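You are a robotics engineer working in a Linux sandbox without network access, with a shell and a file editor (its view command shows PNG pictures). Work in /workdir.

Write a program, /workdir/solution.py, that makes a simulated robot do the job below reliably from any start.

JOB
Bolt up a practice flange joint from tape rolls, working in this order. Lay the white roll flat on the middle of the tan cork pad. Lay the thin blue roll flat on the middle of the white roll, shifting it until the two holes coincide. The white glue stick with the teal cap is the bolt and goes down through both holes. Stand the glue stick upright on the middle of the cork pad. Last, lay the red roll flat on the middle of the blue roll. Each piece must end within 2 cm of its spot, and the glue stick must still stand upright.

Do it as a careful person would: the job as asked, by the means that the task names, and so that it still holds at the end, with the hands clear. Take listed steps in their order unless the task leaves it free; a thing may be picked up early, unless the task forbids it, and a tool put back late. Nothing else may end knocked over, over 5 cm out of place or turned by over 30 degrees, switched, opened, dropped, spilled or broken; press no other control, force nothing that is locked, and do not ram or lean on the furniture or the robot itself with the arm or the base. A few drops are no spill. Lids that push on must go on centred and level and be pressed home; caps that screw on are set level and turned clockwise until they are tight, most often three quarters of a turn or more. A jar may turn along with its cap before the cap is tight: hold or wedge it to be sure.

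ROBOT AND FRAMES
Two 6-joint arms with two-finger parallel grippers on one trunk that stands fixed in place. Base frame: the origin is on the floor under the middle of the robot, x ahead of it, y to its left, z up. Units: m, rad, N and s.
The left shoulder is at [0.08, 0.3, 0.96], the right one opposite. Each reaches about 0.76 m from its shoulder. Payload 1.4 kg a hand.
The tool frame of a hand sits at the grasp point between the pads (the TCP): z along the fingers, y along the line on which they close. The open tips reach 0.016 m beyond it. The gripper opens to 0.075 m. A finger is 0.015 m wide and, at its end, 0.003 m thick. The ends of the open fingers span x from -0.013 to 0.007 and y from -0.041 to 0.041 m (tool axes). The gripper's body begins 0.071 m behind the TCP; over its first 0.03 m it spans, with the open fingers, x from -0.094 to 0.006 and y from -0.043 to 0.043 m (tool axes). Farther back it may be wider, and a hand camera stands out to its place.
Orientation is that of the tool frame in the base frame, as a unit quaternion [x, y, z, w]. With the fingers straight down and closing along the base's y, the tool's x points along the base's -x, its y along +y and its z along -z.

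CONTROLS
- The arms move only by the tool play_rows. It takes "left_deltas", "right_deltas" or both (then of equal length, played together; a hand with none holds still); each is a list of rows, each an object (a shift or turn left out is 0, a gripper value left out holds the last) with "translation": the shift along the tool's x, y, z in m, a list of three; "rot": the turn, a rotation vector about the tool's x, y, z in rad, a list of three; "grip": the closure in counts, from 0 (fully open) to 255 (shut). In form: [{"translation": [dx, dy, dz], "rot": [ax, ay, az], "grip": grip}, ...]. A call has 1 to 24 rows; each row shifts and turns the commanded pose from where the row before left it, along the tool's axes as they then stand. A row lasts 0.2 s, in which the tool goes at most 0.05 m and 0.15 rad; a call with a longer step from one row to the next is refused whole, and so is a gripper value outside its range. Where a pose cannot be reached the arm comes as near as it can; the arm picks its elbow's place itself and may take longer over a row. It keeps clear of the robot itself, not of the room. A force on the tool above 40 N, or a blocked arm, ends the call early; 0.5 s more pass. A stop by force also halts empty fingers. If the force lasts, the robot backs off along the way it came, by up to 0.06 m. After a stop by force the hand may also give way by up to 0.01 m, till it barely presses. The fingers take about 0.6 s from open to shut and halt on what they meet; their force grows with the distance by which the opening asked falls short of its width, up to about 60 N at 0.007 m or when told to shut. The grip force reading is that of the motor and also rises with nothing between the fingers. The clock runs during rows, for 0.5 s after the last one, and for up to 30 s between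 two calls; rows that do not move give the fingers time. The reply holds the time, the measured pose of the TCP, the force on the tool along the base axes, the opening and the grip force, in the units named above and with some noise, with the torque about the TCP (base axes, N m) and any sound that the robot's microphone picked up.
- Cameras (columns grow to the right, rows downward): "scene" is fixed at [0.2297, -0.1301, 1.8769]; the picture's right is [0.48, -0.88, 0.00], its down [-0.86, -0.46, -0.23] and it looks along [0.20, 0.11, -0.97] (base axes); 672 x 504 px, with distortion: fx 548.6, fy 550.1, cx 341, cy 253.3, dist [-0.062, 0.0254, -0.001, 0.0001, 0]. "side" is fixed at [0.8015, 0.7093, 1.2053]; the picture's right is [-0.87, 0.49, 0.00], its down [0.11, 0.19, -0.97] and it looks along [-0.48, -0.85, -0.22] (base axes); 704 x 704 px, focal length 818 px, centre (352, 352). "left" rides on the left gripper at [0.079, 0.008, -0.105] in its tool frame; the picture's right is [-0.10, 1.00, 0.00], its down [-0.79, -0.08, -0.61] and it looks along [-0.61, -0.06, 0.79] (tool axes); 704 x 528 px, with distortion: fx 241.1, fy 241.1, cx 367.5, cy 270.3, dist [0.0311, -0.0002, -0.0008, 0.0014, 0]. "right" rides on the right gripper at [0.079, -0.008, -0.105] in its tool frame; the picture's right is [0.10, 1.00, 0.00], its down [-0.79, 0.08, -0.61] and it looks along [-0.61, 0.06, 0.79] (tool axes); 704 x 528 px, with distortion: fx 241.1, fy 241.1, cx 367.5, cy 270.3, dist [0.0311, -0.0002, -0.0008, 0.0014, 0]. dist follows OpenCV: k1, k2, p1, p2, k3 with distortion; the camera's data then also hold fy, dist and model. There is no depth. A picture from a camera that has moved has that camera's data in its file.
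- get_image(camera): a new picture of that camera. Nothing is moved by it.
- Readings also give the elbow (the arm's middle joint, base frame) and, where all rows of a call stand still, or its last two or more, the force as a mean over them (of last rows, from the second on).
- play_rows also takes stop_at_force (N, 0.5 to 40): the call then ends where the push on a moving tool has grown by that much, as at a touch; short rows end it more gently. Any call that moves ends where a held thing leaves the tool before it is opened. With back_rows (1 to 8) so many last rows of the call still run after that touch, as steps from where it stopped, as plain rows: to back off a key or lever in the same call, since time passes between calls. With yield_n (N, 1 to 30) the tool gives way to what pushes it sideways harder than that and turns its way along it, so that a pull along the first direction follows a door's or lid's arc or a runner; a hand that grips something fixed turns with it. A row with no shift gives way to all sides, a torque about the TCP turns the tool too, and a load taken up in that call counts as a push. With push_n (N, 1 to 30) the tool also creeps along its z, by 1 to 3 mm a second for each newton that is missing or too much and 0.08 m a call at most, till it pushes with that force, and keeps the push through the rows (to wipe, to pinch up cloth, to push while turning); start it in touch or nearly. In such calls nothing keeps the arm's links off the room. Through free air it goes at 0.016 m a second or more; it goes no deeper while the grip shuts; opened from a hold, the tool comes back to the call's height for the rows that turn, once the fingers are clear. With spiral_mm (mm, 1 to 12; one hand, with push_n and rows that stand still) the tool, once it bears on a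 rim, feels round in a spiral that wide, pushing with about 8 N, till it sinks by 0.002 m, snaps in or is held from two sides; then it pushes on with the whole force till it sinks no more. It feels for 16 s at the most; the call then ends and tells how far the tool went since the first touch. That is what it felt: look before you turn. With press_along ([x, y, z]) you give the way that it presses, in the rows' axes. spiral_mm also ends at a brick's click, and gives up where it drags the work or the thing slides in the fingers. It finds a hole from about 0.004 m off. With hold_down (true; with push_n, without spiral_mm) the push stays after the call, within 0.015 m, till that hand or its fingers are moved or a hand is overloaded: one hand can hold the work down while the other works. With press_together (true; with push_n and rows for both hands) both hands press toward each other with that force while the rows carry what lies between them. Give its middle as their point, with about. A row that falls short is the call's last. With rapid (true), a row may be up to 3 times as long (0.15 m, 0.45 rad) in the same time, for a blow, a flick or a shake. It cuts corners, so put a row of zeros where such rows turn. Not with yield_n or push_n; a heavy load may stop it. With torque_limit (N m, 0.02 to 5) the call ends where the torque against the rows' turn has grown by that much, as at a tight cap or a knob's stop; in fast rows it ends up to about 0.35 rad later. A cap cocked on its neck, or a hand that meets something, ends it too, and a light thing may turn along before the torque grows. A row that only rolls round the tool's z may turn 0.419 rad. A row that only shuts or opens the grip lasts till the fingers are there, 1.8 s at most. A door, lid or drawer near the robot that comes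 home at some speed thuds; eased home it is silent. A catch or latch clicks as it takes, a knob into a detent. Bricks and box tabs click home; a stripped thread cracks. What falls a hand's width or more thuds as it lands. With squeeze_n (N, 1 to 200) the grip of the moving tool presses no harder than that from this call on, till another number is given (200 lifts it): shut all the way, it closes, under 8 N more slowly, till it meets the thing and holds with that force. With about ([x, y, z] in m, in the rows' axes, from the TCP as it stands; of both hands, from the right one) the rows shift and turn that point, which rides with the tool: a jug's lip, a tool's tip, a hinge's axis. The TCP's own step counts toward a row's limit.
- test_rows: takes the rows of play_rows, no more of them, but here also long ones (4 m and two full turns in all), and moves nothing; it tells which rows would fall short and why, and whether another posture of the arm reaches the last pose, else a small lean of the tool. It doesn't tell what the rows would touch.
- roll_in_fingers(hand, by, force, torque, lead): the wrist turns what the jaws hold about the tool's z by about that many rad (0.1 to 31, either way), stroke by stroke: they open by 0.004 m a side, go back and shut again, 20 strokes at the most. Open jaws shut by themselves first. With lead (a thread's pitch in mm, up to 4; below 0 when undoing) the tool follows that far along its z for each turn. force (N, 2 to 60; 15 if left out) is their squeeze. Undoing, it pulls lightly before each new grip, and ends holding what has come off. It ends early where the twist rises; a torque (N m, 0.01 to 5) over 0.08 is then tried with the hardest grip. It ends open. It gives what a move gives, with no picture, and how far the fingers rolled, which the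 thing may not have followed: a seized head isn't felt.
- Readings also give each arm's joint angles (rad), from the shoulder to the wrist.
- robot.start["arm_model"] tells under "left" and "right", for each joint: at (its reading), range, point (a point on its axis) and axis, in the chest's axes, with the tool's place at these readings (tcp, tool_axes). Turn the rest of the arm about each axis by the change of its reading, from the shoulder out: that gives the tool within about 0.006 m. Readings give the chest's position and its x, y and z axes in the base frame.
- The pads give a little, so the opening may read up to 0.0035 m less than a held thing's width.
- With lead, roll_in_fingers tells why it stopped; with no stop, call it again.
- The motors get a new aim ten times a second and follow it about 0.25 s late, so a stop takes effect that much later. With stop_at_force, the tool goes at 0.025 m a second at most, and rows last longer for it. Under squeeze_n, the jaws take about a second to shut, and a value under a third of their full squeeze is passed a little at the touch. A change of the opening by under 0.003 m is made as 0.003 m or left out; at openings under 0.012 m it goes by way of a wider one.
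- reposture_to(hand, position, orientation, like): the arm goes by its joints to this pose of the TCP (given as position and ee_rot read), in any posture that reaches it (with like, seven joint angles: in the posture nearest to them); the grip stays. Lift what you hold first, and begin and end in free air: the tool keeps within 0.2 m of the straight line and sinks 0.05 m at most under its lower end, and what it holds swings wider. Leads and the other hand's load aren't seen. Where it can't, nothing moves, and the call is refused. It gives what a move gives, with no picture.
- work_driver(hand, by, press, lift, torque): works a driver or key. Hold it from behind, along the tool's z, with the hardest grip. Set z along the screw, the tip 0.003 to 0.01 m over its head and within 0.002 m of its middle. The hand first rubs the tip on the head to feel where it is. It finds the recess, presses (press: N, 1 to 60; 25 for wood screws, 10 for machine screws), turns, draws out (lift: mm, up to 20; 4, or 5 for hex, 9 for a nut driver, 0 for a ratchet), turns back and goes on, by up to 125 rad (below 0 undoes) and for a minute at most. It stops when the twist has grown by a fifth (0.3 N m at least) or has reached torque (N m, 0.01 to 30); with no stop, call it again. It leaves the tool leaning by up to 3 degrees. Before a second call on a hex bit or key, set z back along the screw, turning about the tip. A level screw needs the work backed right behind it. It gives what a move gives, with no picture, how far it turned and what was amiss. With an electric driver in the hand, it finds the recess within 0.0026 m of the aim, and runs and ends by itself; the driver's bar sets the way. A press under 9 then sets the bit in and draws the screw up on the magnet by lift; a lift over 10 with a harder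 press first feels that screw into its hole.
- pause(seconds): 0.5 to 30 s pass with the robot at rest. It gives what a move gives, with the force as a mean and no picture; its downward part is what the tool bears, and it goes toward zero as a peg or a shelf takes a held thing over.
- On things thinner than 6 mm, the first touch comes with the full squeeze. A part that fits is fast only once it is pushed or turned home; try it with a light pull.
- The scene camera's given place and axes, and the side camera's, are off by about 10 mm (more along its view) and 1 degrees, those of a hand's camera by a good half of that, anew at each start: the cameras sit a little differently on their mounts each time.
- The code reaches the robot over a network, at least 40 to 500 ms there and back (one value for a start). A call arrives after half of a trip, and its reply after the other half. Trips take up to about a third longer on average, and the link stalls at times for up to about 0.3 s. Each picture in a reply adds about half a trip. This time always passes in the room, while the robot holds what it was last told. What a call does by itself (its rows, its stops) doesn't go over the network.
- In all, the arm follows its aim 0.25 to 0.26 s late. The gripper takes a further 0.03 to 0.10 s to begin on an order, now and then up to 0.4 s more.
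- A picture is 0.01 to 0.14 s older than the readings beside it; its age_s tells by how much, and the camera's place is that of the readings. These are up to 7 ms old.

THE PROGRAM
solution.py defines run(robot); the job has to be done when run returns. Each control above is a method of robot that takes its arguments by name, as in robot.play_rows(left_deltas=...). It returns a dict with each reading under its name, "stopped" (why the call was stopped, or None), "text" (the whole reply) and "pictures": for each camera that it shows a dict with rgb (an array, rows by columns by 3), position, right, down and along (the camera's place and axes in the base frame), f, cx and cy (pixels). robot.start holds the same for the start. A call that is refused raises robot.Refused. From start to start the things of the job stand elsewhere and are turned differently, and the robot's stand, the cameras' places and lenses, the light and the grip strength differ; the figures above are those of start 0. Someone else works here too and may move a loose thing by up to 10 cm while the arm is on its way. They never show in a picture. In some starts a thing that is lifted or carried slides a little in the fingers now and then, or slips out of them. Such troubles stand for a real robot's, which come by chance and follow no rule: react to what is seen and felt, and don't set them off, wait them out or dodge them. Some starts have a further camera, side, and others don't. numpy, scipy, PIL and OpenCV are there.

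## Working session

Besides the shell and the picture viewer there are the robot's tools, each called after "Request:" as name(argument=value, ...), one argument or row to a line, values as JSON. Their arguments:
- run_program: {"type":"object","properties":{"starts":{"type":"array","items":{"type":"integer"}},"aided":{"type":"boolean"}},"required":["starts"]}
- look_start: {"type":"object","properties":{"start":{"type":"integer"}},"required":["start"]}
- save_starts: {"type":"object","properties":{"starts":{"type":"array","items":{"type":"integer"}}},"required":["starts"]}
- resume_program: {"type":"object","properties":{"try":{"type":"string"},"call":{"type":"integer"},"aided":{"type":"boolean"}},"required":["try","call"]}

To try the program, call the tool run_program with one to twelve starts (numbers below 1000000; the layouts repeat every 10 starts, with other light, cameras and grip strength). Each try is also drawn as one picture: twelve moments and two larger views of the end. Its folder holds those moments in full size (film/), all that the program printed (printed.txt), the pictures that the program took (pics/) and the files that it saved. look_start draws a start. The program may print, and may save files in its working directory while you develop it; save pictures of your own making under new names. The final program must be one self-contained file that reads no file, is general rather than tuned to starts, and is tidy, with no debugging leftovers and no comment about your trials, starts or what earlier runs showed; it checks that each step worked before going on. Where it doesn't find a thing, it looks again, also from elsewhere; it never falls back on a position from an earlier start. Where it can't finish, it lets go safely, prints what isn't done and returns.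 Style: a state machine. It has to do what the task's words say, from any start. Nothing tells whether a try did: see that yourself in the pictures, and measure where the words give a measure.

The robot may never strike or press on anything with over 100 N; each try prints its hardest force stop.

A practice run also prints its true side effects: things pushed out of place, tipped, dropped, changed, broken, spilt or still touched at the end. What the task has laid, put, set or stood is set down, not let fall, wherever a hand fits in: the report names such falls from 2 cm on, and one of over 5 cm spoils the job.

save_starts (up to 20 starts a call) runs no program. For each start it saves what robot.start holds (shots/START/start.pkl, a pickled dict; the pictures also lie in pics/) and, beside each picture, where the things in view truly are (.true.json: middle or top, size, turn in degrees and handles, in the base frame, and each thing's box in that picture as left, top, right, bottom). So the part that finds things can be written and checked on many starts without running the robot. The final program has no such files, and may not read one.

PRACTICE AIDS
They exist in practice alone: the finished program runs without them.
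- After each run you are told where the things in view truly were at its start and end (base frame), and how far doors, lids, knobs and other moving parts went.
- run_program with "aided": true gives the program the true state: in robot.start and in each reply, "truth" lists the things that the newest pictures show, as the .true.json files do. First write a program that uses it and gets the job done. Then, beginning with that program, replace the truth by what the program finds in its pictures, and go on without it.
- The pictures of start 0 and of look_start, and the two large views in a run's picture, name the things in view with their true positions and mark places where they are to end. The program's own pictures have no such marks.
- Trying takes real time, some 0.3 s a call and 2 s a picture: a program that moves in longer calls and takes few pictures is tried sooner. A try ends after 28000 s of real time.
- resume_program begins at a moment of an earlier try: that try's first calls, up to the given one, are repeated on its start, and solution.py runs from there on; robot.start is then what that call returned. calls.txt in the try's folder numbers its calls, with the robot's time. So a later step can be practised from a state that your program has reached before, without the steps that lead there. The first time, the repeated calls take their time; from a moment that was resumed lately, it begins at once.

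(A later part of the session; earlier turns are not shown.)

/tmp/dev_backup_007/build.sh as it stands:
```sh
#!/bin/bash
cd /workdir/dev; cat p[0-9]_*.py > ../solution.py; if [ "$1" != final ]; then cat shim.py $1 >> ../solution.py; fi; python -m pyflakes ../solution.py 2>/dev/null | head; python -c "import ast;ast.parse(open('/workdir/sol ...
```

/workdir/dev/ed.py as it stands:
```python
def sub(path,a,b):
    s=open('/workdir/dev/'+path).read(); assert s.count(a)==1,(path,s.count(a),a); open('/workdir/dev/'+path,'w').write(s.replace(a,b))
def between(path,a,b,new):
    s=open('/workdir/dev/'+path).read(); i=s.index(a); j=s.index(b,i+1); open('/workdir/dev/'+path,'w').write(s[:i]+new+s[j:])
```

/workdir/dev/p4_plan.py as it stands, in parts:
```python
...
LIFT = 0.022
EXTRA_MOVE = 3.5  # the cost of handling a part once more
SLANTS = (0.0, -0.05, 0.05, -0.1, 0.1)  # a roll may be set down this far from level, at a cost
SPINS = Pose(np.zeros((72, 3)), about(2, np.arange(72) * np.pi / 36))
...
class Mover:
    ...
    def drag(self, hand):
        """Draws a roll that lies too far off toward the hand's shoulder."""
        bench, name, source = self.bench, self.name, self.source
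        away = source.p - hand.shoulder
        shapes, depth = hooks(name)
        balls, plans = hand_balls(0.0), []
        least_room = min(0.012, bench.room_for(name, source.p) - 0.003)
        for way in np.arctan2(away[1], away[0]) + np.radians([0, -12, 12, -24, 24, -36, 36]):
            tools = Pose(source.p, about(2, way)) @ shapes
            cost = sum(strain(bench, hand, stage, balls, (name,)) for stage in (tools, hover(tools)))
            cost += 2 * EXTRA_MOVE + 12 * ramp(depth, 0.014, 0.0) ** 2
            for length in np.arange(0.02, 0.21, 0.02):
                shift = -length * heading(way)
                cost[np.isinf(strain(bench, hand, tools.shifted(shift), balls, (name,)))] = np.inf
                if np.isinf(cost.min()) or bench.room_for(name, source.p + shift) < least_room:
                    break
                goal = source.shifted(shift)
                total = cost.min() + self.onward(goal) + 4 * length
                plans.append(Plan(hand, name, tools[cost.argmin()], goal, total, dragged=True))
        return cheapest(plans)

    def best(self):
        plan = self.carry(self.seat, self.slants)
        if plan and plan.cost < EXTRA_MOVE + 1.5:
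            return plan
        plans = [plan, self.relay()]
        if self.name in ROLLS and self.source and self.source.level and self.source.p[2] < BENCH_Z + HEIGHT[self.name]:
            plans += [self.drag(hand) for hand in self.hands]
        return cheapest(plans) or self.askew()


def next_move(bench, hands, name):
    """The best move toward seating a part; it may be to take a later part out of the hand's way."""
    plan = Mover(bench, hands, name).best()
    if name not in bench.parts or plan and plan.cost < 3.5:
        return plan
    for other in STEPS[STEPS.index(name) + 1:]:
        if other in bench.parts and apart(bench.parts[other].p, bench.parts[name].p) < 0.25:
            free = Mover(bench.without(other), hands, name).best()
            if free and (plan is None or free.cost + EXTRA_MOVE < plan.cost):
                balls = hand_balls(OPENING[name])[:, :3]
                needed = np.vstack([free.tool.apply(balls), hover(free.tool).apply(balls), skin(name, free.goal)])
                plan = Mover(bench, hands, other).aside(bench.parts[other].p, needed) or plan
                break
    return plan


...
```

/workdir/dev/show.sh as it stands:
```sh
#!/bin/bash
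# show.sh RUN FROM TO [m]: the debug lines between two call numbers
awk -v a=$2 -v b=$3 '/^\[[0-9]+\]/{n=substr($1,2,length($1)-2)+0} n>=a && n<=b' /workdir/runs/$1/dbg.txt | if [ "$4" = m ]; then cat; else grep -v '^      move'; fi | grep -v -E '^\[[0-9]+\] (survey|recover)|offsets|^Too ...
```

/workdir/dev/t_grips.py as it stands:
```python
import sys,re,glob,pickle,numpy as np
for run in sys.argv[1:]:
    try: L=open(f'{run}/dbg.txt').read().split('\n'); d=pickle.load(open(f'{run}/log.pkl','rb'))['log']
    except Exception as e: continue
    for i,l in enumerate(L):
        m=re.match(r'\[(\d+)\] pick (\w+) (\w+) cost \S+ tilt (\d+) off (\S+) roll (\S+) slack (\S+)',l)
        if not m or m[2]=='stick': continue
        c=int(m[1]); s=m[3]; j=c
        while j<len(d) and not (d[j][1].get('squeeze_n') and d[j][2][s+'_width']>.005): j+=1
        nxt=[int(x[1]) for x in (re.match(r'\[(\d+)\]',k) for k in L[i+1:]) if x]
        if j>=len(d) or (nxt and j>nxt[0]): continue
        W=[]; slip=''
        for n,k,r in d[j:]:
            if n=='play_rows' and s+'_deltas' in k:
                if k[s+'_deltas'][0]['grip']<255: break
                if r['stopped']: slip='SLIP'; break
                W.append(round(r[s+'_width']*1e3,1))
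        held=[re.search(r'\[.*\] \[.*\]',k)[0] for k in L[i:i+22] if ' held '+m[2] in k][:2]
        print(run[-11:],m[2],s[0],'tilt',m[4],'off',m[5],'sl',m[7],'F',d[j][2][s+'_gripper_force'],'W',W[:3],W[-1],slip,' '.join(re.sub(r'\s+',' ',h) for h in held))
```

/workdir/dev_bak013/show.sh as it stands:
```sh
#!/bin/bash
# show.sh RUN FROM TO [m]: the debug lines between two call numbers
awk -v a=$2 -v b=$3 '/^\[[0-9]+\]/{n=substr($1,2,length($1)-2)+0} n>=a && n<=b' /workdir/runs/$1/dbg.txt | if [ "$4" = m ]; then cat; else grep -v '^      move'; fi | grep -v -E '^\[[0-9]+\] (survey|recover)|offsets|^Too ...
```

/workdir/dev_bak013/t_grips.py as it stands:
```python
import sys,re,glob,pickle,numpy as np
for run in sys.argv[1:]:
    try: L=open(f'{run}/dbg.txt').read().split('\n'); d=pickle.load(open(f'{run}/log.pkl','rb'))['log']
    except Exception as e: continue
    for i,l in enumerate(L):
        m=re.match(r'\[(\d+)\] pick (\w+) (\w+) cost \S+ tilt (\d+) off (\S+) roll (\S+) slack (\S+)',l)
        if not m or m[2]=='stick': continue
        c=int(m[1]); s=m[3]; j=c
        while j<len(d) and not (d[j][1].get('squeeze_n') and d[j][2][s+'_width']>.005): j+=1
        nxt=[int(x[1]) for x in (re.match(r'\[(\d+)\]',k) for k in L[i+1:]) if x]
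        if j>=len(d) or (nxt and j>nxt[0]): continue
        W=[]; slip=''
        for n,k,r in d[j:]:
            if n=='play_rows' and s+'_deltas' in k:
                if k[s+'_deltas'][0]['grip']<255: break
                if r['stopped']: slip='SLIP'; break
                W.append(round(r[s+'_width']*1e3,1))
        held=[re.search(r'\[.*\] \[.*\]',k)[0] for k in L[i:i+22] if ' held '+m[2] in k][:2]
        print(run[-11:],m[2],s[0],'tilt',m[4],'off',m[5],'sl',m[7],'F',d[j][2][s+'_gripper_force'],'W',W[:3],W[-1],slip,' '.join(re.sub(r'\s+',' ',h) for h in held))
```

View /workdir/shots/3/pics/000_scene.png

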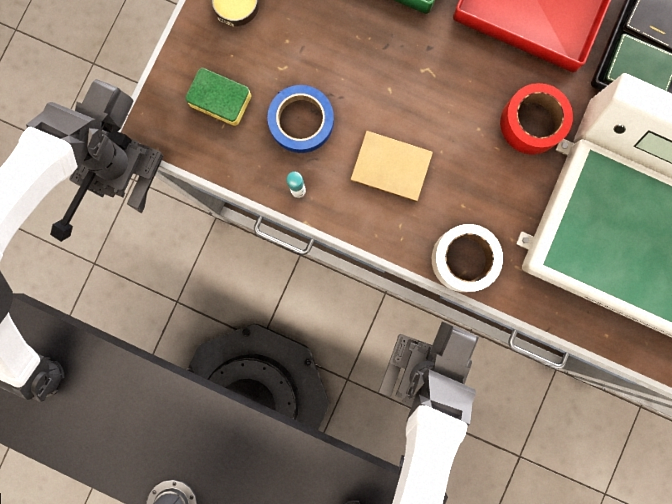

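```bash
cd /workdir/dev; export OMP_NUM_THREADS=1; python3 - <<'E'
from ed import *
sub('p4_plan.py','EXTRA_MOVE = 3.5  # the cost of handling a part once more\n','EXTRA_MOVE, DRAG = 3.5, 1.5  # the costs of carrying a part once more, and of dragging it\n')
sub('p4_plan.py','cost += 2 * EXTRA_MOVE + 12 * ramp','cost += DRAG + 12 * ramp')
sub('p4_plan.py','if plan and plan.cost < EXTRA_MOVE + 1.5:','if plan and plan.cost < EXTRA_MOVE:')
sub('p4_plan.py','if name not in bench.parts or plan and plan.cost < 3.5:','if name not in bench.parts or plan and plan.cost < EXTRA_MOVE:')
E
./build.sh; (python3 t_plan.py 0 1 2 3 4 > /tmp/a.txt &  python3 t_plan.py 5 6 7 8 9 > /tmp/b.txt; wait); cat /tmp/a.txt /tmp/b.txt | grep -E 'red|blue'
```

```text
0 blue direct l cost 1.19 tilt 44 off -13 roll 0 slack 44 goal [ 0.471 -0.044] 0.3
0 red direct r cost 0.49 tilt 38 off 2 roll 0 slack 77 goal [ 0.471 -0.044] 0.2
1 blue direct l cost 2.25 tilt 50 off 27 roll 0 slack 37 goal [0.586 0.012] 0.2
1 red drag r cost 4.40 tilt 62 off -12 roll 26 slack 32 goal [ 0.694 -0.22 ] 1.1
1 red direct r cost 2.34 tilt 56 off 4 roll 0 slack 47 goal [0.586 0.012] 0.2
2 blue direct r cost 1.62 tilt 50 off 11 roll 0 slack 43 goal [ 0.571 -0.055] 0.2
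2 red drag r cost 3.21 tilt 58 off 12 roll -58 slack 23 goal [ 0.667 -0.222] 0.8
2 red direct r cost 0.69 tilt 50 off -3 roll 0 slack 48 goal [ 0.571 -0.055] 0.2
3 blue drag l cost 5.27 tilt 46 off -0 roll 0 slack 41 goal [0.579 0.095] 1.9
3 blue direct r cost 2.85 tilt 53 off -1 roll 0 slack 28 goal [ 0.644 -0.109] 0.2
3 red drag r cost 10.12 tilt 58 off -25 roll 58 slack 4 goal [ 0.742 -0.269] 0.4
3 red direct r cost 3.95 tilt 62 off 14 roll 0 slack 31 goal [ 0.644 -0.109] 0.7
4 blue direct l cost 1.92 tilt 50 off -8 roll 0 slack 54 goal [0.602 0.008] 0.2
4 red drag r cost 4.77 tilt 54 off -12 roll 54 slack 40 goal [ 0.716 -0.237] 0.9
4 red direct r cost 3.11 tilt 59 off 11 roll 0 slack 42 goal [0.602 0.008] 0.1
5 blue direct l cost 1.12 tilt 38 off -1 roll 0 slack 74 goal [0.529 0.033] 0.4
5 red drag r cost 3.32 tilt 58 off -24 roll 58 slack 25 goal [ 0.648 -0.113] 1.2
5 red direct r cost 0.86 tilt 50 off -8 roll 0 slack 46 goal [0.529 0.033] 0.3
6 blue direct l cost 2.09 tilt 50 off 14 roll 0 slack 31 goal [ 0.446 -0.092] 0.5
6 red direct r cost 0.99 tilt 53 off 12 roll 0 slack 44 goal [ 0.446 -0.092] 0.3
7 blue direct l cost 2.26 tilt 53 off -26 roll 0 slack 38 goal [ 0.561 -0.018] 0.2
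7 red drag r cost 7.20 tilt 64 off 12 roll -64 slack 3 goal [ 0.695 -0.16 ] 0.6
7 red direct r cost 1.82 tilt 53 off -14 roll 0 slack 27 goal [ 0.561 -0.018] 0.2
8 blue direct r cost 1.61 tilt 50 off 12 roll 0 slack 44 goal [ 0.543 -0.063] 0.4
8 red direct r cost 2.18 tilt 56 off 14 roll 0 slack 33 goal [ 0.543 -0.063] 0.3
9 blue direct l cost 3.76 tilt 53 off -27 roll 0 slack 72 goal [ 0.62  -0.024] 1.4
9 red drag r cost 9.79 tilt 66 off -0 roll -66 slack 3 goal [ 0.695 -0.195] 0.7
9 red direct r cost 3.12 tilt 59 off 2 roll 0 slack 54 goal [ 0.62  -0.024] 0.1
```

Request:
run_program(
  starts=[47,39,23,50,51,52,54,55,56,58,53,57],
)

```text
start 47: the program ran to its end; ended at 251 s after 164 calls; force stops 0; side effects: none; picture: runs/014_start47/film.png
truly, at the start (base frame, m): parcel tape roll middle [0.533, -0.199, 0.924], turned -6.0 degrees; cork pad middle [0.562, -0.018, 0.904], turned 175.0 degrees; masking tape middle [0.693, 0.178, 0.912], turned 84.0 degrees; glue stick middle [0.525, 0.192, 0.948], turned -176.0 degrees; parcel tape roll middle [0.802, -0.106, 0.924], turned -127.0 degrees; wax sponge middle [0.658, 0.3, 0.916]; care cards drawer middle [0.642, -0.46, 0.755], slid to 0.0 (shut 0.0, open 0.32); swing tags drawer middle [0.642, 0.08, 0.755], slid to 0.0 (shut 0.0, open 0.32); open wax tin middle [0.8, 0.31, 0.908], turned -180.0 degrees
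truly, at the end (base frame, m): parcel tape roll middle [0.567, -0.017, 0.932], turned 8.0 degrees; cork pad middle [0.562, -0.018, 0.904], turned 175.0 degrees; masking tape middle [0.567, -0.02, 0.968], turned 84.0 degrees; glue stick middle [0.567, -0.022, 0.956], turned 174.0 degrees; parcel tape roll middle [0.568, -0.019, 1.005], turned -84.0 degrees; wax sponge middle [0.658, 0.3, 0.916]
truly, parts that move: care cards drawer slides from 0 (shut) to 320 (open) mm: 0 at the start, 0 to 0 on the way, 0 at the end; swing tags drawer slides from 0 (shut) to 320 (open) mm: 0 at the start, 0 to 0 on the way, 0 at the end
Drew the red roll nearer.
The joint is done.

start 39: the program ran to its end; ended at 242 s after 159 calls; force stops 0; side effects: none; picture: runs/014_start39/film.png
truly, at the start (base frame, m): parcel tape roll middle [0.58, -0.184, 0.924], turned 180.0 degrees; cork pad middle [0.621, -0.025, 0.904], turned 174.0 degrees; masking tape middle [0.634, 0.104, 0.912], turned -91.0 degrees; glue stick middle [0.58, 0.218, 0.948], turned -74.0 degrees; parcel tape roll middle [0.813, -0.176, 0.924], turned -53.0 degrees; wax sponge middle [0.641, 0.3, 0.916]; care cards drawer middle [0.692, -0.46, 0.755], slid to 0.0 (shut 0.0, open 0.32); swing tags drawer middle [0.692, 0.08, 0.755], slid to 0.0 (shut 0.0, open 0.32)
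truly, at the end (base frame, m): parcel tape roll middle [0.622, -0.024, 0.932], turned 179.0 degrees; cork pad middle [0.621, -0.025, 0.904], turned 174.0 degrees; masking tape middle [0.628, -0.024, 0.968], turned -81.0 degrees; glue stick middle [0.624, -0.029, 0.956], turned -99.0 degrees; parcel tape roll middle [0.63, -0.024, 1.005], turned -36.0 degrees; wax sponge middle [0.641, 0.3, 0.916]
truly, parts that move: care cards drawer slides from 0 (shut) to 320 (open) mm: 0 at the start, 0 to 0 on the way, 0 at the end; swing tags drawer slides from 0 (shut) to 320 (open) mm: 0 at the start, 0 to 0 on the way, 0 at the end; sensitivity dial turns from 0 (shut) to 70 (open) degrees: -0 at the start, -0 to -0 on the way, -0 at the end
Drew the red roll nearer.
The joint is done.

start 23: the program ran to its end; ended at 354 s after 224 calls; force stops 0; side effects: none; picture: runs/014_start23/film.png
truly, at the start (base frame, m): parcel tape roll middle [0.547, -0.286, 0.924], turned -84.0 degrees; cork pad middle [0.644, -0.109, 0.904], turned -84.0 degrees; masking tape middle [0.653, 0.066, 0.912], turned 155.0 degrees; glue stick middle [0.54, 0.02, 0.948], turned 16.0 degrees; parcel tape roll middle [0.815, -0.302, 0.924], turned -142.0 degrees; wax sponge middle [0.63, 0.211, 0.916]; swing tags drawer middle [0.642, 0.03, 0.755], slid to 0.0 (shut 0.0, open 0.32); open wax tin middle [0.8, 0.26, 0.908], turned -180.0 degrees; care cards drawer middle [0.642, -0.51, 0.755], slid to 0.0 (shut 0.0, open 0.32)
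truly, at the end (base frame, m): parcel tape roll middle [0.642, -0.11, 0.932], turned -64.0 degrees; cork pad middle [0.644, -0.109, 0.904], turned -84.0 degrees; masking tape middle [0.642, -0.111, 0.968], turned 144.0 degrees; glue stick middle [0.647, -0.107, 0.956], turned -1.0 degrees; parcel tape roll middle [0.644, -0.109, 1.005], turned -60.0 degrees; wax sponge middle [0.63, 0.211, 0.916]
truly, parts that move: swing tags drawer slides from 0 (shut) to 320 (open) mm: 0 at the start, 0 to 0 on the way, 0 at the end; care cards drawer slides from 0 (shut) to 320 (open) mm: 0 at the start, 0 to 0 on the way, 0 at the end; sensitivity dial turns from 0 (shut) to 70 (open) degrees: -0 at the start, -0 to -0 on the way, -0 at the end; needle detector switch turns from -7 (shut) to 7 (open) degrees: -7 at the start, -7 to -7 on the way, -7 at the end
Trouble: the white roll is not where it was.
Drew the blue roll nearer.
Drew the red roll nearer.
Drew the red roll nearer.
Trouble: the right arm stopped: stopped in row 9 (right hand): the held thing left the tool; the commanded pos
The red roll has slipped out of the fingers.
The joint is done.

start 50: the program ran to its end; ended at 259 s after 141 calls; force stops 0; side effects: none; picture: runs/014_start50/film.png
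truly, at the start (base frame, m): parcel tape roll middle [0.433, -0.212, 0.924], turned 81.0 degrees; cork pad middle [0.469, -0.045, 0.904], turned -106.0 degrees; masking tape middle [0.617, 0.064, 0.912], turned -79.0 degrees; glue stick middle [0.42, 0.265, 0.948], turned -14.0 degrees; parcel tape roll middle [0.586, -0.268, 0.924], turned -98.0 degrees; wax sponge middle [0.53, 0.224, 0.916]; care cards drawer middle [0.542, -0.46, 0.755], slid to 0.0 (shut 0.0, open 0.32); swing tags drawer middle [0.542, 0.08, 0.755], slid to 0.0 (shut 0.0, open 0.32); open wax tin middle [0.7, 0.31, 0.908], turned -180.0 degrees
truly, at the end (base frame, m): parcel tape roll middle [0.471, -0.044, 0.932], turned 120.0 degrees; cork pad middle [0.469, -0.045, 0.904], turned -106.0 degrees; masking tape middle [0.474, -0.047, 0.968], turned -86.0 degrees; glue stick middle [0.473, -0.045, 0.956], turned -49.0 degrees; parcel tape roll middle [0.475, -0.048, 1.005], turned -53.0 degrees; wax sponge middle [0.53, 0.224, 0.916]; care cards drawer middle [0.542, -0.46, 0.755], slid to 0.0 (shut 0.0, open 0.32)
truly, parts that move: care cards drawer slides from 0 (shut) to 320 (open) mm: 0 at the start, 0 to 0 on the way, 0 at the end; swing tags drawer slides from 0 (shut) to 320 (open) mm: 0 at the start, 0 to 0 on the way, 0 at the end; sensitivity dial turns from 0 (shut) to 70 (open) degrees: -0 at the start, -0 to -0 on the way, -0 at the end
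Trouble: the white roll is not where it was.
The joint is done.

start 51: the program ran to its end; ended at 252 s after 159 calls; force stops 0; side effects: none; picture: runs/014_start51/film.png
truly, at the start (base frame, m): parcel tape roll middle [0.551, -0.145, 0.924], turned 171.0 degrees; cork pad middle [0.59, 0.01, 0.904], turned -165.0 degrees; masking tape middle [0.639, 0.17, 0.912], turned -163.0 degrees; glue stick middle [0.52, 0.155, 0.948], turned 139.0 degrees; parcel tape roll middle [0.754, -0.226, 0.924], turned 150.0 degrees; wax sponge middle [0.599, 0.3, 0.916]; care cards drawer middle [0.642, -0.46, 0.755], slid to 0.0 (shut 0.0, open 0.32); swing tags drawer middle [0.642, 0.08, 0.755], slid to 0.0 (shut 0.0, open 0.32); open wax tin middle [0.8, 0.31, 0.908], turned -180.0 degrees
truly, at the end (base frame, m): parcel tape roll middle [0.594, 0.01, 0.932], turned -161.0 degrees; cork pad middle [0.59, 0.01, 0.904], turned -165.0 degrees; masking tape middle [0.6, 0.011, 0.968], turned 140.0 degrees; glue stick middle [0.594, 0.013, 0.956], turned 134.0 degrees; parcel tape roll middle [0.601, 0.011, 1.005], turned 176.0 degrees; wax sponge middle [0.599, 0.3, 0.916]
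truly, parts that move: care cards drawer slides from 0 (shut) to 320 (open) mm: 0 at the start, 0 to 0 on the way, 0 at the end; swing tags drawer slides from 0 (shut) to 320 (open) mm: 0 at the start, 0 to 0 on the way, 0 at the end; sensitivity dial turns from 0 (shut) to 70 (open) degrees: -0 at the start, -0 to -0 on the way, -0 at the end
Drew the red roll nearer.
The joint is done.

start 52: the program ran to its end; ended at 233 s after 148 calls; force stops 0; side effects: none; picture: runs/014_start52/film.png
truly, at the start (base frame, m): parcel tape roll middle [0.548, -0.228, 0.924], turned -84.0 degrees; cork pad middle [0.57, -0.055, 0.904], turned 21.0 degrees; masking tape middle [0.546, 0.103, 0.912], turned -25.0 degrees; glue stick middle [0.515, 0.234, 0.948], turned 90.0 degrees; parcel tape roll middle [0.779, -0.178, 0.924], turned 170.0 degrees; wax sponge middle [0.63, 0.246, 0.916]; care cards drawer middle [0.642, -0.56, 0.755], slid to 0.0 (shut 0.0, open 0.32); swing tags drawer middle [0.642, -0.02, 0.755], slid to 0.0 (shut 0.0, open 0.32); open wax tin middle [0.8, 0.21, 0.908], turned -180.0 degrees
truly, at the end (base frame, m): parcel tape roll middle [0.574, -0.053, 0.932], turned -66.0 degrees; cork pad middle [0.57, -0.055, 0.904], turned 21.0 degrees; masking tape middle [0.579, -0.051, 0.968], turned -52.0 degrees; glue stick middle [0.573, -0.057, 0.956], turned 64.0 degrees; parcel tape roll middle [0.577, -0.05, 1.005], turned -179.0 degrees; wax sponge middle [0.63, 0.246, 0.916]
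truly, parts that move: care cards drawer slides from 0 (shut) to 320 (open) mm: 0 at the start, 0 to 0 on the way, 0 at the end; swing tags drawer slides from 0 (shut) to 320 (open) mm: 0 at the start, 0 to 0 on the way, 0 at the end
Drew the red roll nearer.
The joint is done.

start 54: the program ran to its end; ended at 257 s after 164 calls; force stops 0; side effects: none; picture: runs/014_start54/film.png
truly, at the start (base frame, m): parcel tape roll middle [0.586, -0.178, 0.924], turned 121.0 degrees; cork pad middle [0.601, 0.007, 0.904], turned 89.0 degrees; masking tape middle [0.663, 0.162, 0.912], turned -108.0 degrees; glue stick middle [0.561, 0.235, 0.948], turned -24.0 degrees; parcel tape roll middle [0.756, -0.242, 0.924], turned -137.0 degrees; wax sponge middle [0.68, 0.296, 0.916]; care cards drawer middle [0.692, -0.51, 0.755], slid to 0.0 (shut 0.0, open 0.32); swing tags drawer middle [0.692, 0.03, 0.755], slid to 0.0 (shut 0.0, open 0.32)
truly, at the end (base frame, m): parcel tape roll middle [0.607, 0.004, 0.932], turned 148.0 degrees; cork pad middle [0.601, 0.007, 0.904], turned 89.0 degrees; masking tape middle [0.611, 0.002, 0.968], turned -135.0 degrees; glue stick middle [0.606, 0.005, 0.956], turned -54.0 degrees; parcel tape roll middle [0.61, 0.001, 1.005], turned -121.0 degrees
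truly, parts that move: care cards drawer slides from 0 (shut) to 320 (open) mm: 0 at the start, 0 to 0 on the way, 0 at the end; swing tags drawer slides from 0 (shut) to 320 (open) mm: 0 at the start, 0 to 0 on the way, 0 at the end; sensitivity dial turns from 0 (shut) to 70 (open) degrees: -0 at the start, -0 to -0 on the way, -0 at the end
Trouble: the red roll is not where it was.
Drew the red roll nearer.
The joint is done.

start 55: the program ran to its end; ended at 470 s after 258 calls; force stops 0; side effects: none; picture: runs/014_start55/film.png
truly, at the start (base frame, m): parcel tape roll middle [0.55, -0.145, 0.924], turned -58.0 degrees; cork pad middle [0.527, 0.033, 0.904], turned 80.0 degrees; masking tape middle [0.592, 0.209, 0.912], turned 39.0 degrees; glue stick middle [0.557, 0.323, 0.948], turned 50.0 degrees; parcel tape roll middle [0.766, -0.136, 0.924], turned 151.0 degrees; wax sponge middle [0.661, 0.35, 0.916]; care cards drawer middle [0.642, -0.41, 0.755], slid to 0.0 (shut 0.0, open 0.32); swing tags drawer middle [0.642, 0.13, 0.755], slid to 0.0 (shut 0.0, open 0.32); open wax tin middle [0.8, 0.36, 0.908], turned -180.0 degrees
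truly, at the end (base frame, m): parcel tape roll middle [0.529, 0.032, 0.932], turned -18.0 degrees; cork pad middle [0.528, 0.032, 0.904], turned 80.0 degrees; masking tape middle [0.528, 0.033, 0.968], turned -40.0 degrees; glue stick middle [0.533, 0.03, 0.956], turned 22.0 degrees; parcel tape roll middle [0.529, 0.033, 1.005], turned 169.0 degrees; wax sponge middle [0.661, 0.35, 0.916]; care cards drawer middle [0.642, -0.41, 0.755], slid to 0.0 (shut 0.0, open 0.32)
truly, parts that move: care cards drawer slides from 0 (shut) to 320 (open) mm: 0 at the start, 0 to 0 on the way, 0 at the end; swing tags drawer slides from 0 (shut) to 320 (open) mm: 0 at the start, 0 to 0 on the way, 0 at the end; sensitivity dial turns from 0 (shut) to 70 (open) degrees: -0 at the start, -0 to -0 on the way, -0 at the end
Trouble: the blue roll is not where it was.
Trouble: the left arm stopped: stopped in row 16 (left hand): the held thing left the tool; the commanded pose
The blue roll has slipped out of the fingers.
Trouble: the left arm stopped: stopped in row 8 (left hand): the held thing left the tool; the commanded pose 
The blue roll has slipped out of the fingers.
Trouble: the left hand is held up.
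Trouble: the left hand is held up.
Drew the red roll nearer.
The joint is done.

start 56: the program ran to its end; ended at 227 s after 153 calls; force stops 0; side effects: none; picture: runs/014_start56/film.png
truly, at the start (base frame, m): parcel tape roll middle [0.539, -0.287, 0.924], turned -3.0 degrees; cork pad middle [0.448, -0.092, 0.904], turned -112.0 degrees; masking tape middle [0.63, 0.0, 0.912], turned -143.0 degrees; glue stick middle [0.472, 0.225, 0.948], turned -177.0 degrees; parcel tape roll middle [0.692, -0.316, 0.924], turned -79.0 degrees; wax sponge middle [0.602, 0.2, 0.916]; care cards drawer middle [0.542, -0.56, 0.755], slid to 0.0 (shut 0.0, open 0.32); swing tags drawer middle [0.542, -0.02, 0.755], slid to 0.0 (shut 0.0, open 0.32); open wax tin middle [0.7, 0.21, 0.908], turned -180.0 degrees
truly, at the end (base frame, m): parcel tape roll middle [0.45, -0.092, 0.932], turned 30.0 degrees; cork pad middle [0.448, -0.092, 0.904], turned -112.0 degrees; masking tape middle [0.451, -0.095, 0.968], turned -176.0 degrees; glue stick middle [0.456, -0.096, 0.956], turned 147.0 degrees; parcel tape roll middle [0.456, -0.094, 1.005], turned -45.0 degrees; care cards drawer middle [0.542, -0.56, 0.755], slid to 0.0 (shut 0.0, open 0.32); wax sponge middle [0.602, 0.2, 0.916]
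truly, parts that move: care cards drawer slides from 0 (shut) to 320 (open) mm: 0 at the start, 0 to 0 on the way, 0 at the end; swing tags drawer slides from 0 (shut) to 320 (open) mm: 0 at the start, 0 to 0 on the way, 0 at the end; sensitivity dial turns from 0 (shut) to 70 (open) degrees: -0 at the start, -0 to -0 on the way, -0 at the end
Trouble: the white roll is not where it was.
The joint is done.

start 58: the program ran to its end; ended at 199 s after 133 calls; force stops 0; side effects: none; picture: runs/014_start58/film.png
truly, at the start (base frame, m): parcel tape roll middle [0.545, -0.218, 0.924], turned -57.0 degrees; cork pad middle [0.539, -0.062, 0.904], turned -95.0 degrees; masking tape middle [0.552, 0.094, 0.912], turned 59.0 degrees; glue stick middle [0.661, 0.173, 0.948], turned -53.0 degrees; parcel tape roll middle [0.701, -0.162, 0.924], turned 86.0 degrees; wax sponge middle [0.63, 0.26, 0.916]; care cards drawer middle [0.642, -0.41, 0.755], slid to 0.0 (shut 0.0, open 0.32); swing tags drawer middle [0.642, 0.13, 0.755], slid to 0.0 (shut 0.0, open 0.32); open wax tin middle [0.8, 0.36, 0.908], turned -180.0 degrees
truly, at the end (base frame, m): parcel tape roll middle [0.542, -0.061, 0.932], turned -32.0 degrees; cork pad middle [0.539, -0.062, 0.904], turned -95.0 degrees; masking tape middle [0.542, -0.062, 0.968], turned 33.0 degrees; glue stick middle [0.542, -0.065, 0.956], turned -78.0 degrees; parcel tape roll middle [0.543, -0.061, 1.005], turned 86.0 degrees; wax sponge middle [0.63, 0.26, 0.916]
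truly, parts that move: care cards drawer slides from 0 (shut) to 320 (open) mm: 0 at the start, 0 to 0 on the way, 0 at the end; swing tags drawer slides from 0 (shut) to 320 (open) mm: 0 at the start, 0 to 0 on the way, 0 at the end
The joint is done.

start 53: the program ran to its end; ended at 307 s after 180 calls; force stops 0; side effects: none; picture: runs/014_start53/film.png
truly, at the start (base frame, m): parcel tape roll middle [0.547, -0.286, 0.924], turned -84.0 degrees; cork pad middle [0.644, -0.109, 0.904], turned -84.0 degrees; masking tape middle [0.653, 0.066, 0.912], turned 155.0 degrees; glue stick middle [0.54, 0.02, 0.948], turned 16.0 degrees; parcel tape roll middle [0.815, -0.302, 0.924], turned -142.0 degrees; wax sponge middle [0.63, 0.211, 0.916]; swing tags drawer middle [0.642, 0.03, 0.755], slid to 0.0 (shut 0.0, open 0.32); open wax tin middle [0.8, 0.26, 0.908], turned -180.0 degrees; care cards drawer middle [0.642, -0.51, 0.755], slid to 0.0 (shut 0.0, open 0.32)
truly, at the end (base frame, m): parcel tape roll middle [0.647, -0.109, 0.932], turned -47.0 degrees; cork pad middle [0.644, -0.109, 0.904], turned -84.0 degrees; masking tape middle [0.649, -0.108, 0.968], turned 148.0 degrees; glue stick middle [0.644, -0.108, 0.956], turned 1.0 degrees; parcel tape roll middle [0.653, -0.108, 1.005], turned -122.0 degrees; wax sponge middle [0.63, 0.211, 0.916]
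truly, parts that move: swing tags drawer slides from 0 (shut) to 320 (open) mm: 0 at the start, 0 to 0 on the way, 0 at the end; care cards drawer slides from 0 (shut) to 320 (open) mm: 0 at the start, 0 to 0 on the way, 0 at the end; sensitivity dial turns from 0 (shut) to 70 (open) degrees: -0 at the start, -0 to -0 on the way, -0 at the end; needle detector switch turns from -7 (shut) to 7 (open) degrees: -7 at the start, -7 to -7 on the way, -7 at the end
Drew the blue roll nearer.
Drew the red roll nearer.
Drew the red roll nearer.
The joint is done.

start 57: the program ran to its end; ended at 255 s after 154 calls; force stops 0; side effects: none; picture: runs/014_start57/film.png
truly, at the start (base frame, m): parcel tape roll middle [0.533, -0.199, 0.924], turned -6.0 degrees; cork pad middle [0.562, -0.018, 0.904], turned 175.0 degrees; masking tape middle [0.693, 0.178, 0.912], turned 84.0 degrees; glue stick middle [0.525, 0.192, 0.948], turned -176.0 degrees; parcel tape roll middle [0.802, -0.106, 0.924], turned -127.0 degrees; wax sponge middle [0.658, 0.3, 0.916]; care cards drawer middle [0.642, -0.46, 0.755], slid to 0.0 (shut 0.0, open 0.32); swing tags drawer middle [0.642, 0.08, 0.755], slid to 0.0 (shut 0.0, open 0.32); open wax tin middle [0.8, 0.31, 0.908], turned -180.0 degrees
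truly, at the end (base frame, m): parcel tape roll middle [0.565, -0.015, 0.932], turned 15.0 degrees; cork pad middle [0.562, -0.018, 0.904], turned 175.0 degrees; masking tape middle [0.565, -0.016, 0.968], turned 91.0 degrees; glue stick middle [0.565, -0.02, 0.956], turned 173.0 degrees; parcel tape roll middle [0.567, -0.014, 1.005], turned -111.0 degrees; wax sponge middle [0.658, 0.3, 0.916]
truly, parts that move: care cards drawer slides from 0 (shut) to 320 (open) mm: 0 at the start, 0 to 0 on the way, 0 at the end; swing tags drawer slides from 0 (shut) to 320 (open) mm: 0 at the start, 0 to 0 on the way, 0 at the end
Drew the red roll nearer.
The joint is done.
```

```bash
cd /workdir/dev; python3 t_grips.py ../runs/014_* | sort -k2,2 -k5,5n | cut -c1-160; ./show.sh 014_start55 30 215 | cut -c1-190 | grep -v 'ov[0-9]* [Tbwrp]' | head -90
```

```text
014_start55 blue l tilt 38 off -0 sl 58 F 54.5 W [16.5, 16.5, 16.5] 16.5 SLIP [ 1 -1 1] [-0. -0.1 0. ]
014_start55 blue l tilt 38 off -1 sl 68 F 55.2 W [18.5, 18.5] 18.5 SLIP [-1 1 1] [ 0.1 -0.2 -0. ]
014_start55 blue l tilt 41 off 11 sl 45 F 55.3 W [17.2, 17.2, 17.2] 14.9  [-2 -1 0] [ 0. -0.3 0. ] [ 4 -2 -11] [-1.7 -4.4 -0. ]
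014_start50 blue l tilt 44 off -13 sl 42 F 60.3 W [16.8, 16.8, 16.6] 16.6  [1 0 0] [-0. -0.1 -0. ] [-1 0 0] [-0.1 0.1 0. ]
014_start47 blue l tilt 50 off -26 sl 39 F 53.1 W [18.6, 18.6, 18.4] 18.4  [ 4 -2 0] [ 0.1 -0.2 -0. ] [ 0 0 -1] [-1.2 -1.8 0. ]
014_start51 blue l tilt 50 off 27 sl 33 F 50.8 W [18.5, 18.5, 18.5] 18.5  [0 0 0] [-0.3 0.4 -0. ] [0 0 0] [ 0.2 -0.3 -0. ]
014_start52 blue r tilt 50 off 12 sl 32 F 58.1 W [17.4, 17.4, 17.4] 17.4  [1 0 0] [-0.1 -0.3 0. ] [0 0 0] [-0. 0.1 0. ]
014_start56 blue l tilt 50 off 19 sl 36 F 59.0 W [17.7, 17.7, 17.7] 17.7  [-1 -1 1] [0.3 0.4 0. ] [0 1 1] [-0.3 -0.4 0. ]
014_start57 blue l tilt 50 off -25 sl 39 F 53.2 W [20.0, 20.0, 20.0] 20.0  [-1 2 -1] [-0. -0.2 0. ] [0 0 0] [-0.3 -0.4 0. ]
014_start58 blue r tilt 50 off 13 sl 41 F 50.7 W [19.0, 19.0, 19.0] 19.0  [ 3 -1 0] [-0. 0.2 -0. ] [0 0 0] [ 0.1 -0.2 -0. ]
014_start23 blue r tilt 53 off 8 sl 23 F 54.2 W [18.3, 18.3, 18.3] 18.3  [0 2 2] [ 0.7 -0.4 -0. ] [ 0 -3 -1] [-0.3 0.8 -0. ]
014_start39 blue l tilt 53 off -33 sl 59 F 57.4 W [17.7, 17.7, 17.7] 17.7  [ 2 -1 0] [ 0.5 -0.3 0. ] [0 0 0] [-0. 0.2 -0. ]
014_start53 blue r tilt 53 off 4 sl 26 F 54.1 W [18.0, 18.0, 18.0] 18.0  [ 4 2 -1] [-0.3 -0.2 0. ] [0 0 0] [0. 0.2 0. ]
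014_start54 blue l tilt 53 off -3 sl 55 F 52.9 W [18.9, 18.9, 18.9] 18.9  [3 1 1] [-0. -0.1 -0. ] [0 0 0] [ 0. -0.2 -0. ]
014_start50 red r tilt 35 off 1 sl 70 F 60.1 W [16.6, 16.6, 16.6] 16.4  [0 0 0] [-0. 0. 0.] [0 0 0] [0. 0. 0.]
014_start47 red r tilt 50 off 9 sl 48 F 52.8 W [23.0, 23.0, 23.0] 23.0  [2 4 0] [-0. -0.5 -0. ] [0 0 0] [-0.2 0.1 0. ]
014_start55 red r tilt 50 off 11 sl 44 F 55.3 W [19.1, 19.1, 17.5] 17.5  [1 4 1] [ 0.2 -0.6 -0. ] [ 4 3 -2] [ 5.3 -3.9 -0. ]
014_start56 red r tilt 53 off 18 sl 36 F 59.1 W [24.8, 23.2, 22.9] 22.9  [2 3 0] [ 2.1 -2.9 -0. ] [0 0 0] [0.1 0.1 0. ]
014_start51 red r tilt 56 off 9 sl 45 F 51.5 W [22.3, 22.3, 22.3] 22.3  [0 1 2] [-0.1 0.8 0. ] [0 0 0] [-0.1 0.5 0. ]
014_start53 red r tilt 56 off 14 sl 39 F 54.0 W [18.4, 16.8, 16.8] 16.8  [ 6 6 -2] [ 4.7 -2.9 -0.1] [0 0 0] [ 0.1 -0.1 0. ]
014_start58 red r tilt 56 off 14 sl 32 F 51.1 W [21.0, 20.5, 20.5] 20.2  [-1 3 -1] [ 2.1 -0.1 -0. ] [ 0 0 -1] [ 0.5 0.4 -0. ]
014_start23 red r tilt 59 off 18 sl 45 F 53.8 W [20.7, 19.5, 17.9] 17.9 SLIP [ 7 8 -4] [10.2 -4.7 -0.1]
014_start39 red r tilt 59 off -17 sl 37 F 56.7 W [22.0, 22.0, 22.0] 20.8  [ 0 -1 -1] [-0.1 0.3 -0. ] [ 3 1 -2] [ 0.3 -3. 0. ]
014_start52 red r tilt 59 off 13 sl 30 F 58.2 W [15.6, 15.6, 15.3] 15.3  [0 2 0] [ 0.2 -0.4 -0. ] [ 0 0 -1] [-0. 0.8 0. ]
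014_start54 red r tilt 59 off -9 sl 46 F 53.3 W [22.2, 22.2, 22.2] 22.2  [ 0 -3 1] [ 0.2 -0. 0. ] [0 0 0] [0. 0.2 0. ]
014_start57 red r tilt 59 off 13 sl 31 F 53.1 W [19.6, 19.6, 19.6] 19.6  [2 2 0] [-0.1 0.2 -0. ] [0 0 0] [-0.2 0.4 0. ]
014_start23 red r tilt 62 off -12 sl 24 F 54.2 W [16.4, 15.2, 15.2] 14.8  [ 5 -2 1] [-2.5 -3.4 -0. ] [ 0 0 -3] [ 0.9 0.7 -0. ]
014_start50 white r tilt 35 off -9 sl 145 F 60.0 W [19.8, 19.8, 19.8] 19.8  [ 1 -3 1] [ 0.5 0. -0. ] [0 0 0] [-0. 0. 0.]
014_start55 white l tilt 35 off 1 sl 76 F 55.2 W [19.1, 19.1, 19.1] 19.1  [-1 -3 0] [ 0.1 0.3 -0. ] [0 0 0] [-0.1 -0.2 -0. ]
014_start56 white r tilt 35 off -2 sl 72 F 59.1 W [16.1, 16.1, 16.1] 16.1  [-1 3 1] [-0.2 -0.3 -0. ] [0 0 0] [-0. 0.2 -0. ]
014_start58 white r tilt 38 off 0 sl 108 F 50.9 W [17.1, 17.1, 17.1] 17.0  [-2 3 0] [-0.2 -0. -0. ] [0 0 0] [ 0.2 -0.1 -0. ]
014_start55 white r tilt 44 off 2 sl 121 F 55.3 W [22.1, 22.1, 22.1] 22.1  [-2 2 1] [-0.4 0.4 0. ] [0 0 0] [ 0.3 -0.1 -0. ]
014_start47 white r tilt 47 off -2 sl 144 F 53.1 W [19.5, 19.5, 19.5] 19.4  [-1 5 0] [-0.1 -0.2 -0. ] [0 0 0] [0.2 0.1 0. ]
014_start52 white r tilt 47 off 2 sl 131 F 57.9 W [22.2, 22.2, 22.2] 21.9  [ 3 3 -1] [ 0. -0.1 0. ] [0 0 0] [0.1 0.1 0. ]
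014_start57 white r tilt 47 off -2 sl 146 F 52.9 W [19.2, 19.2, 19.2] 18.8  [0 3 0] [ 0.1 -0.1 -0. ] [0 0 0] [ 0.3 0.7 -0. ]
014_start23 white r tilt 50 off 14 sl 105 F 53.8 W [19.1, 17.5, 17.5] 17.5  [8 3 0] [ 3.9 -5.1 0. ] [0 0 0] [0.1 0. 0. ]
014_start39 white r tilt 50 off -2 sl 122 F 56.8 W [22.5, 22.5, 22.5] 21.3  [ 0 -2 0] [ 0. -0.1 -0. ] [0 0 0] [-0.1 -0.1 -0. ]
014_start51 white r tilt 50 off -2 sl 138 F 51.0 W [20.0, 18.9, 18.9] 18.7  [-1 2 -1] [ 3.2 -1.2 -0. ] [ 0 0 -1] [0.3 0.7 0. ]
014_start53 white r tilt 50 off -2 sl 148 F 53.7 W [23.6, 23.6, 23.6] 22.8  [0 2 0] [-0.3 -0.2 -0. ] [2 1 0] [ 1.5 -2.9 -0. ]
014_start54 white r tilt 50 off -2 sl 111 F 53.0 W [19.5, 19.0, 19.0] 19.0  [-1 4 -2] [ 2.1 -0.6 0. ] [0 0 0] [0.4 0.1 0. ]
    ov8 map {'red': [771, -134, 924], 'stick': [561, 330, 948], 'blue': [595, 215, 912], 'pad': [530, 36, 904]} miss {}
[32] place white right cost 0.04 tilt 44 off 15 roll 0 slack 68 goal [530  36 932]
    ov held white 0.91/60 s0 [0 0 0] [ 0.3 -0.1 -0. ] w 0.0221
    ov held white 0.91/60 s0 [0 0 0] [ 0.  -0.1 -0. ] w 0.0221
    ov held white 0.90/60 s0 [0 0 0] [-0.2  0.1  0. ] w 0.0221
      touch 1 calls at [4 1 1] hold [  9 -43   9] lean 1.1
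    ov12 map {'red': [771, -134, 924], 'stick': [561, 330, 948], 'blue': [595, 215, 912], 'pad': [531, 36, 904], 'white': [534, 38, 932]} miss {'white': 3.3}
[46] pick blue left cost 1.07 tilt 38 off -0 roll -0 slack 88 goal [534  38 968]
Trouble: the blue roll is not where it was.
    ov14 map {'red': [771, -134, 924], 'stick': [561, 330, 948], 'pad': [531, 36, 904], 'white': [534, 38, 932], 'blue': [595, 215, 912]} miss {'white': 3.3}
[53] pick blue left cost 1.07 tilt 38 off -1 roll -0 slack 68 goal [534  38 968]
    ov held blue 0.76/87 s0 [-1  1  1] [ 0.1 -0.2 -0. ] w 0.0185
    ov18 map {'red': [771, -134, 924], 'stick': [561, 330, 948], 'pad': [531, 36, 904], 'white': [534, 38, 932]} miss {'white': 3.3}
[65] place blue left cost 0.49 tilt 38 off -12 roll -0 slack 50 goal [534  38 968]
    !! call 66 stopped in row 16 (left hand): the held thing left the tool; the commanded pose is now the measured one []
Trouble: the left arm stopped: stopped in row 16 (left hand): the held thing left the tool; the commanded pose is now the measured one.
The blue roll has slipped out of the fingers.
    ov19 map {'red': [771, -134, 924], 'stick': [561, 330, 948], 'pad': [531, 36, 904], 'white': [519, 13, 932], 'blue': [571, 103, 958, 16]} miss {'white': 26.5}
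[71] pick blue left cost 2.20 tilt 38 off -0 roll -14 slack 58 goal [600 180 912]
    ov held blue 0.95/69 s0 [ 1 -1  1] [-0.  -0.1  0. ] w 0.0165
    ov23 map {'red': [771, -134, 924], 'stick': [562, 331, 948], 'pad': [531, 36, 904], 'white': [519, 13, 932]} miss {'white': 26.6}
[84] place blue left cost 1.90 tilt 44 off 2 roll 0 slack 103 goal [600 180 912]
    !! call 85 stopped in row 8 (left hand): the held thing left the tool; the commanded pose is now the measured one []
Trouble: the left arm stopped: stopped in row 8 (left hand): the held thing left the tool; the commanded pose is now the measured one.
The blue roll has slipped out of the fingers.
    ov24 map {'red': [771, -134, 924], 'stick': [561, 330, 948], 'pad': [531, 36, 904], 'white': [519, 13, 932], 'blue': [621, 145, 912]} miss {'white': 26.5}
[90] pick white left cost 0.04 tilt 35 off 1 roll -0 slack 76 goal [531  36 932]
    ov held white 0.85/86 s0 [-1 -3  0] [ 0.1  0.3 -0. ] w 0.0191
    ov28 map {'red': [771, -134, 924], 'stick': [561, 330, 948], 'pad': [531, 36, 904], 'blue': [621, 145, 912]} miss {}
[104] place white left cost 0.02 tilt 35 off -3 roll 0 slack 65 goal [531  36 932]
    ov held white 0.85/85 s0 [0 0 0] [-0.1 -0.2 -0. ] w 0.0191
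    ov held white 0.86/85 s0 [0 0 0] [-0.  0.  0.] w 0.0191
    ov held white 0.88/85 s0 [0 0 0] [ 0. -0.  0.] w 0.0191
Trouble: the left hand is held up.
    ov32 map {'red': [771, -134, 924], 'stick': [561, 330, 948], 'pad': [531, 36, 903], 'blue': [621, 146, 912]} miss {}
[119] place white left cost 0.02 tilt 35 off -2 roll 0 slack 66 goal [531  36 932]
    ov held white 0.86/85 s0 [0 0 0] [ 0.5  0.5 -0. ] w 0.0191
Trouble: the left hand is held up.
    ov34 map {'red': [771, -134, 924], 'stick': [561, 330, 948], 'pad': [531, 36, 903], 'blue': [621, 146, 912]} miss {}
[128] place white left cost 0.02 tilt 36 off 2 roll -0 slack 65 goal [531  36 932]
    ov held white 0.85/85 s0 [0 0 0] [-0.  -0.3 -0. ] w 0.0191
    ov held white 0.87/84 s0 [0 0 0] [-0.  0.  0.] w 0.0191
    ov held white 0.88/84 s0 [0 0 0] [ 0.1 -0.  -0. ] w 0.0191
      touch 1 calls at [ 2 -1  2] hold [ 7 44 13] lean 0.6
    ov38 map {'red': [771, -134, 924], 'stick': [561, 330, 948], 'pad': [530, 36, 904], 'blue': [621, 145, 912], 'white': [532, 36, 932]} miss {'white': 1.8}
[147] pick blue left cost 1.11 tilt 41 off 11 roll -0 slack 45 goal [532  36 968]
    ov held blue 0.91/69 s1 [-2 -1  0] [ 0.  -0.3  0. ] w 0.0172
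    ov42 map {'red': [771, -134, 924], 'stick': [561, 330, 948], 'pad': [530, 36, 904], 'white': [532, 36, 932]} miss {'white': 1.8}
[165] place blue left cost 0.65 tilt 40 off -1 roll -0 slack 54 goal [532  36 968]
    ov43 held blue 0.92/101 s3 [  4  -2 -11] [-1.7 -4.4 -0. ] w 0.0149
    ov held blue 0.91/100 s0 [0 0 0] [0.  0.1 0. ] w 0.0149
    ov held blue 0.90/101 s0 [0 0 0] [-0. -0. -0.] w 0.0149
      touch 2 calls at [ 0  0 -1] hold [  7 -47  20] lean 0.7
    ov47 map {'red': [771, -134, 924], 'stick': [561, 330, 948], 'pad': [530, 36, 904], 'white': [531, 37, 933], 'blue': [532, 36, 968]} miss {'white': 1.6, 'blue': 1.3}
[183] pick stick left cost 1.18 tilt 55 off 1 roll -0 slack 125 goal [530  36 956]
    ov held stick 0.84/71 s0 [ 2 -1 -1] [0.9 1.8 0. ] w 0.0238
    ov51 map {'red': [771, -134, 924], 'pad': [530, 36, 904], 'white': [531, 37, 933], 'blue': [532, 36, 968]} miss {'white': 1.6, 'blue': 1.6}
[194] place stick left cost 0.96 tilt 57 off -1 roll -2 slack 113 goal [530  36 956]
    ov held stick 0.81/70 s1 [-1 -1  0] [-1.1  1.1  0. ] w 0.0234
    ov held stick 0.82/70 s0 [0 0 0] [-0.3  0.1  0. ] w 0.0234
    ov held stick 0.71/17 s0 [ 1 -1  0] [-0.8 -1.2 -0. ] w 0.0234
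      touch 1 calls at [3 0 1] hold [33  0 24] lean 1.3
    ov55 map {'red': [771, -134, 924], 'pad': [530, 36, 904], 'white': [531, 37, 933], 'blue': [532, 36, 969], 'stick': [537, 35, 956]} miss {'white': 1.6, 'blue': 1.0, 'stick': 6.7}
[212] drag red right cost 2.92 tilt 56 off -24 roll 56 slack 23 goal [ 653 -112  924]
Drew the red roll nearer.
```

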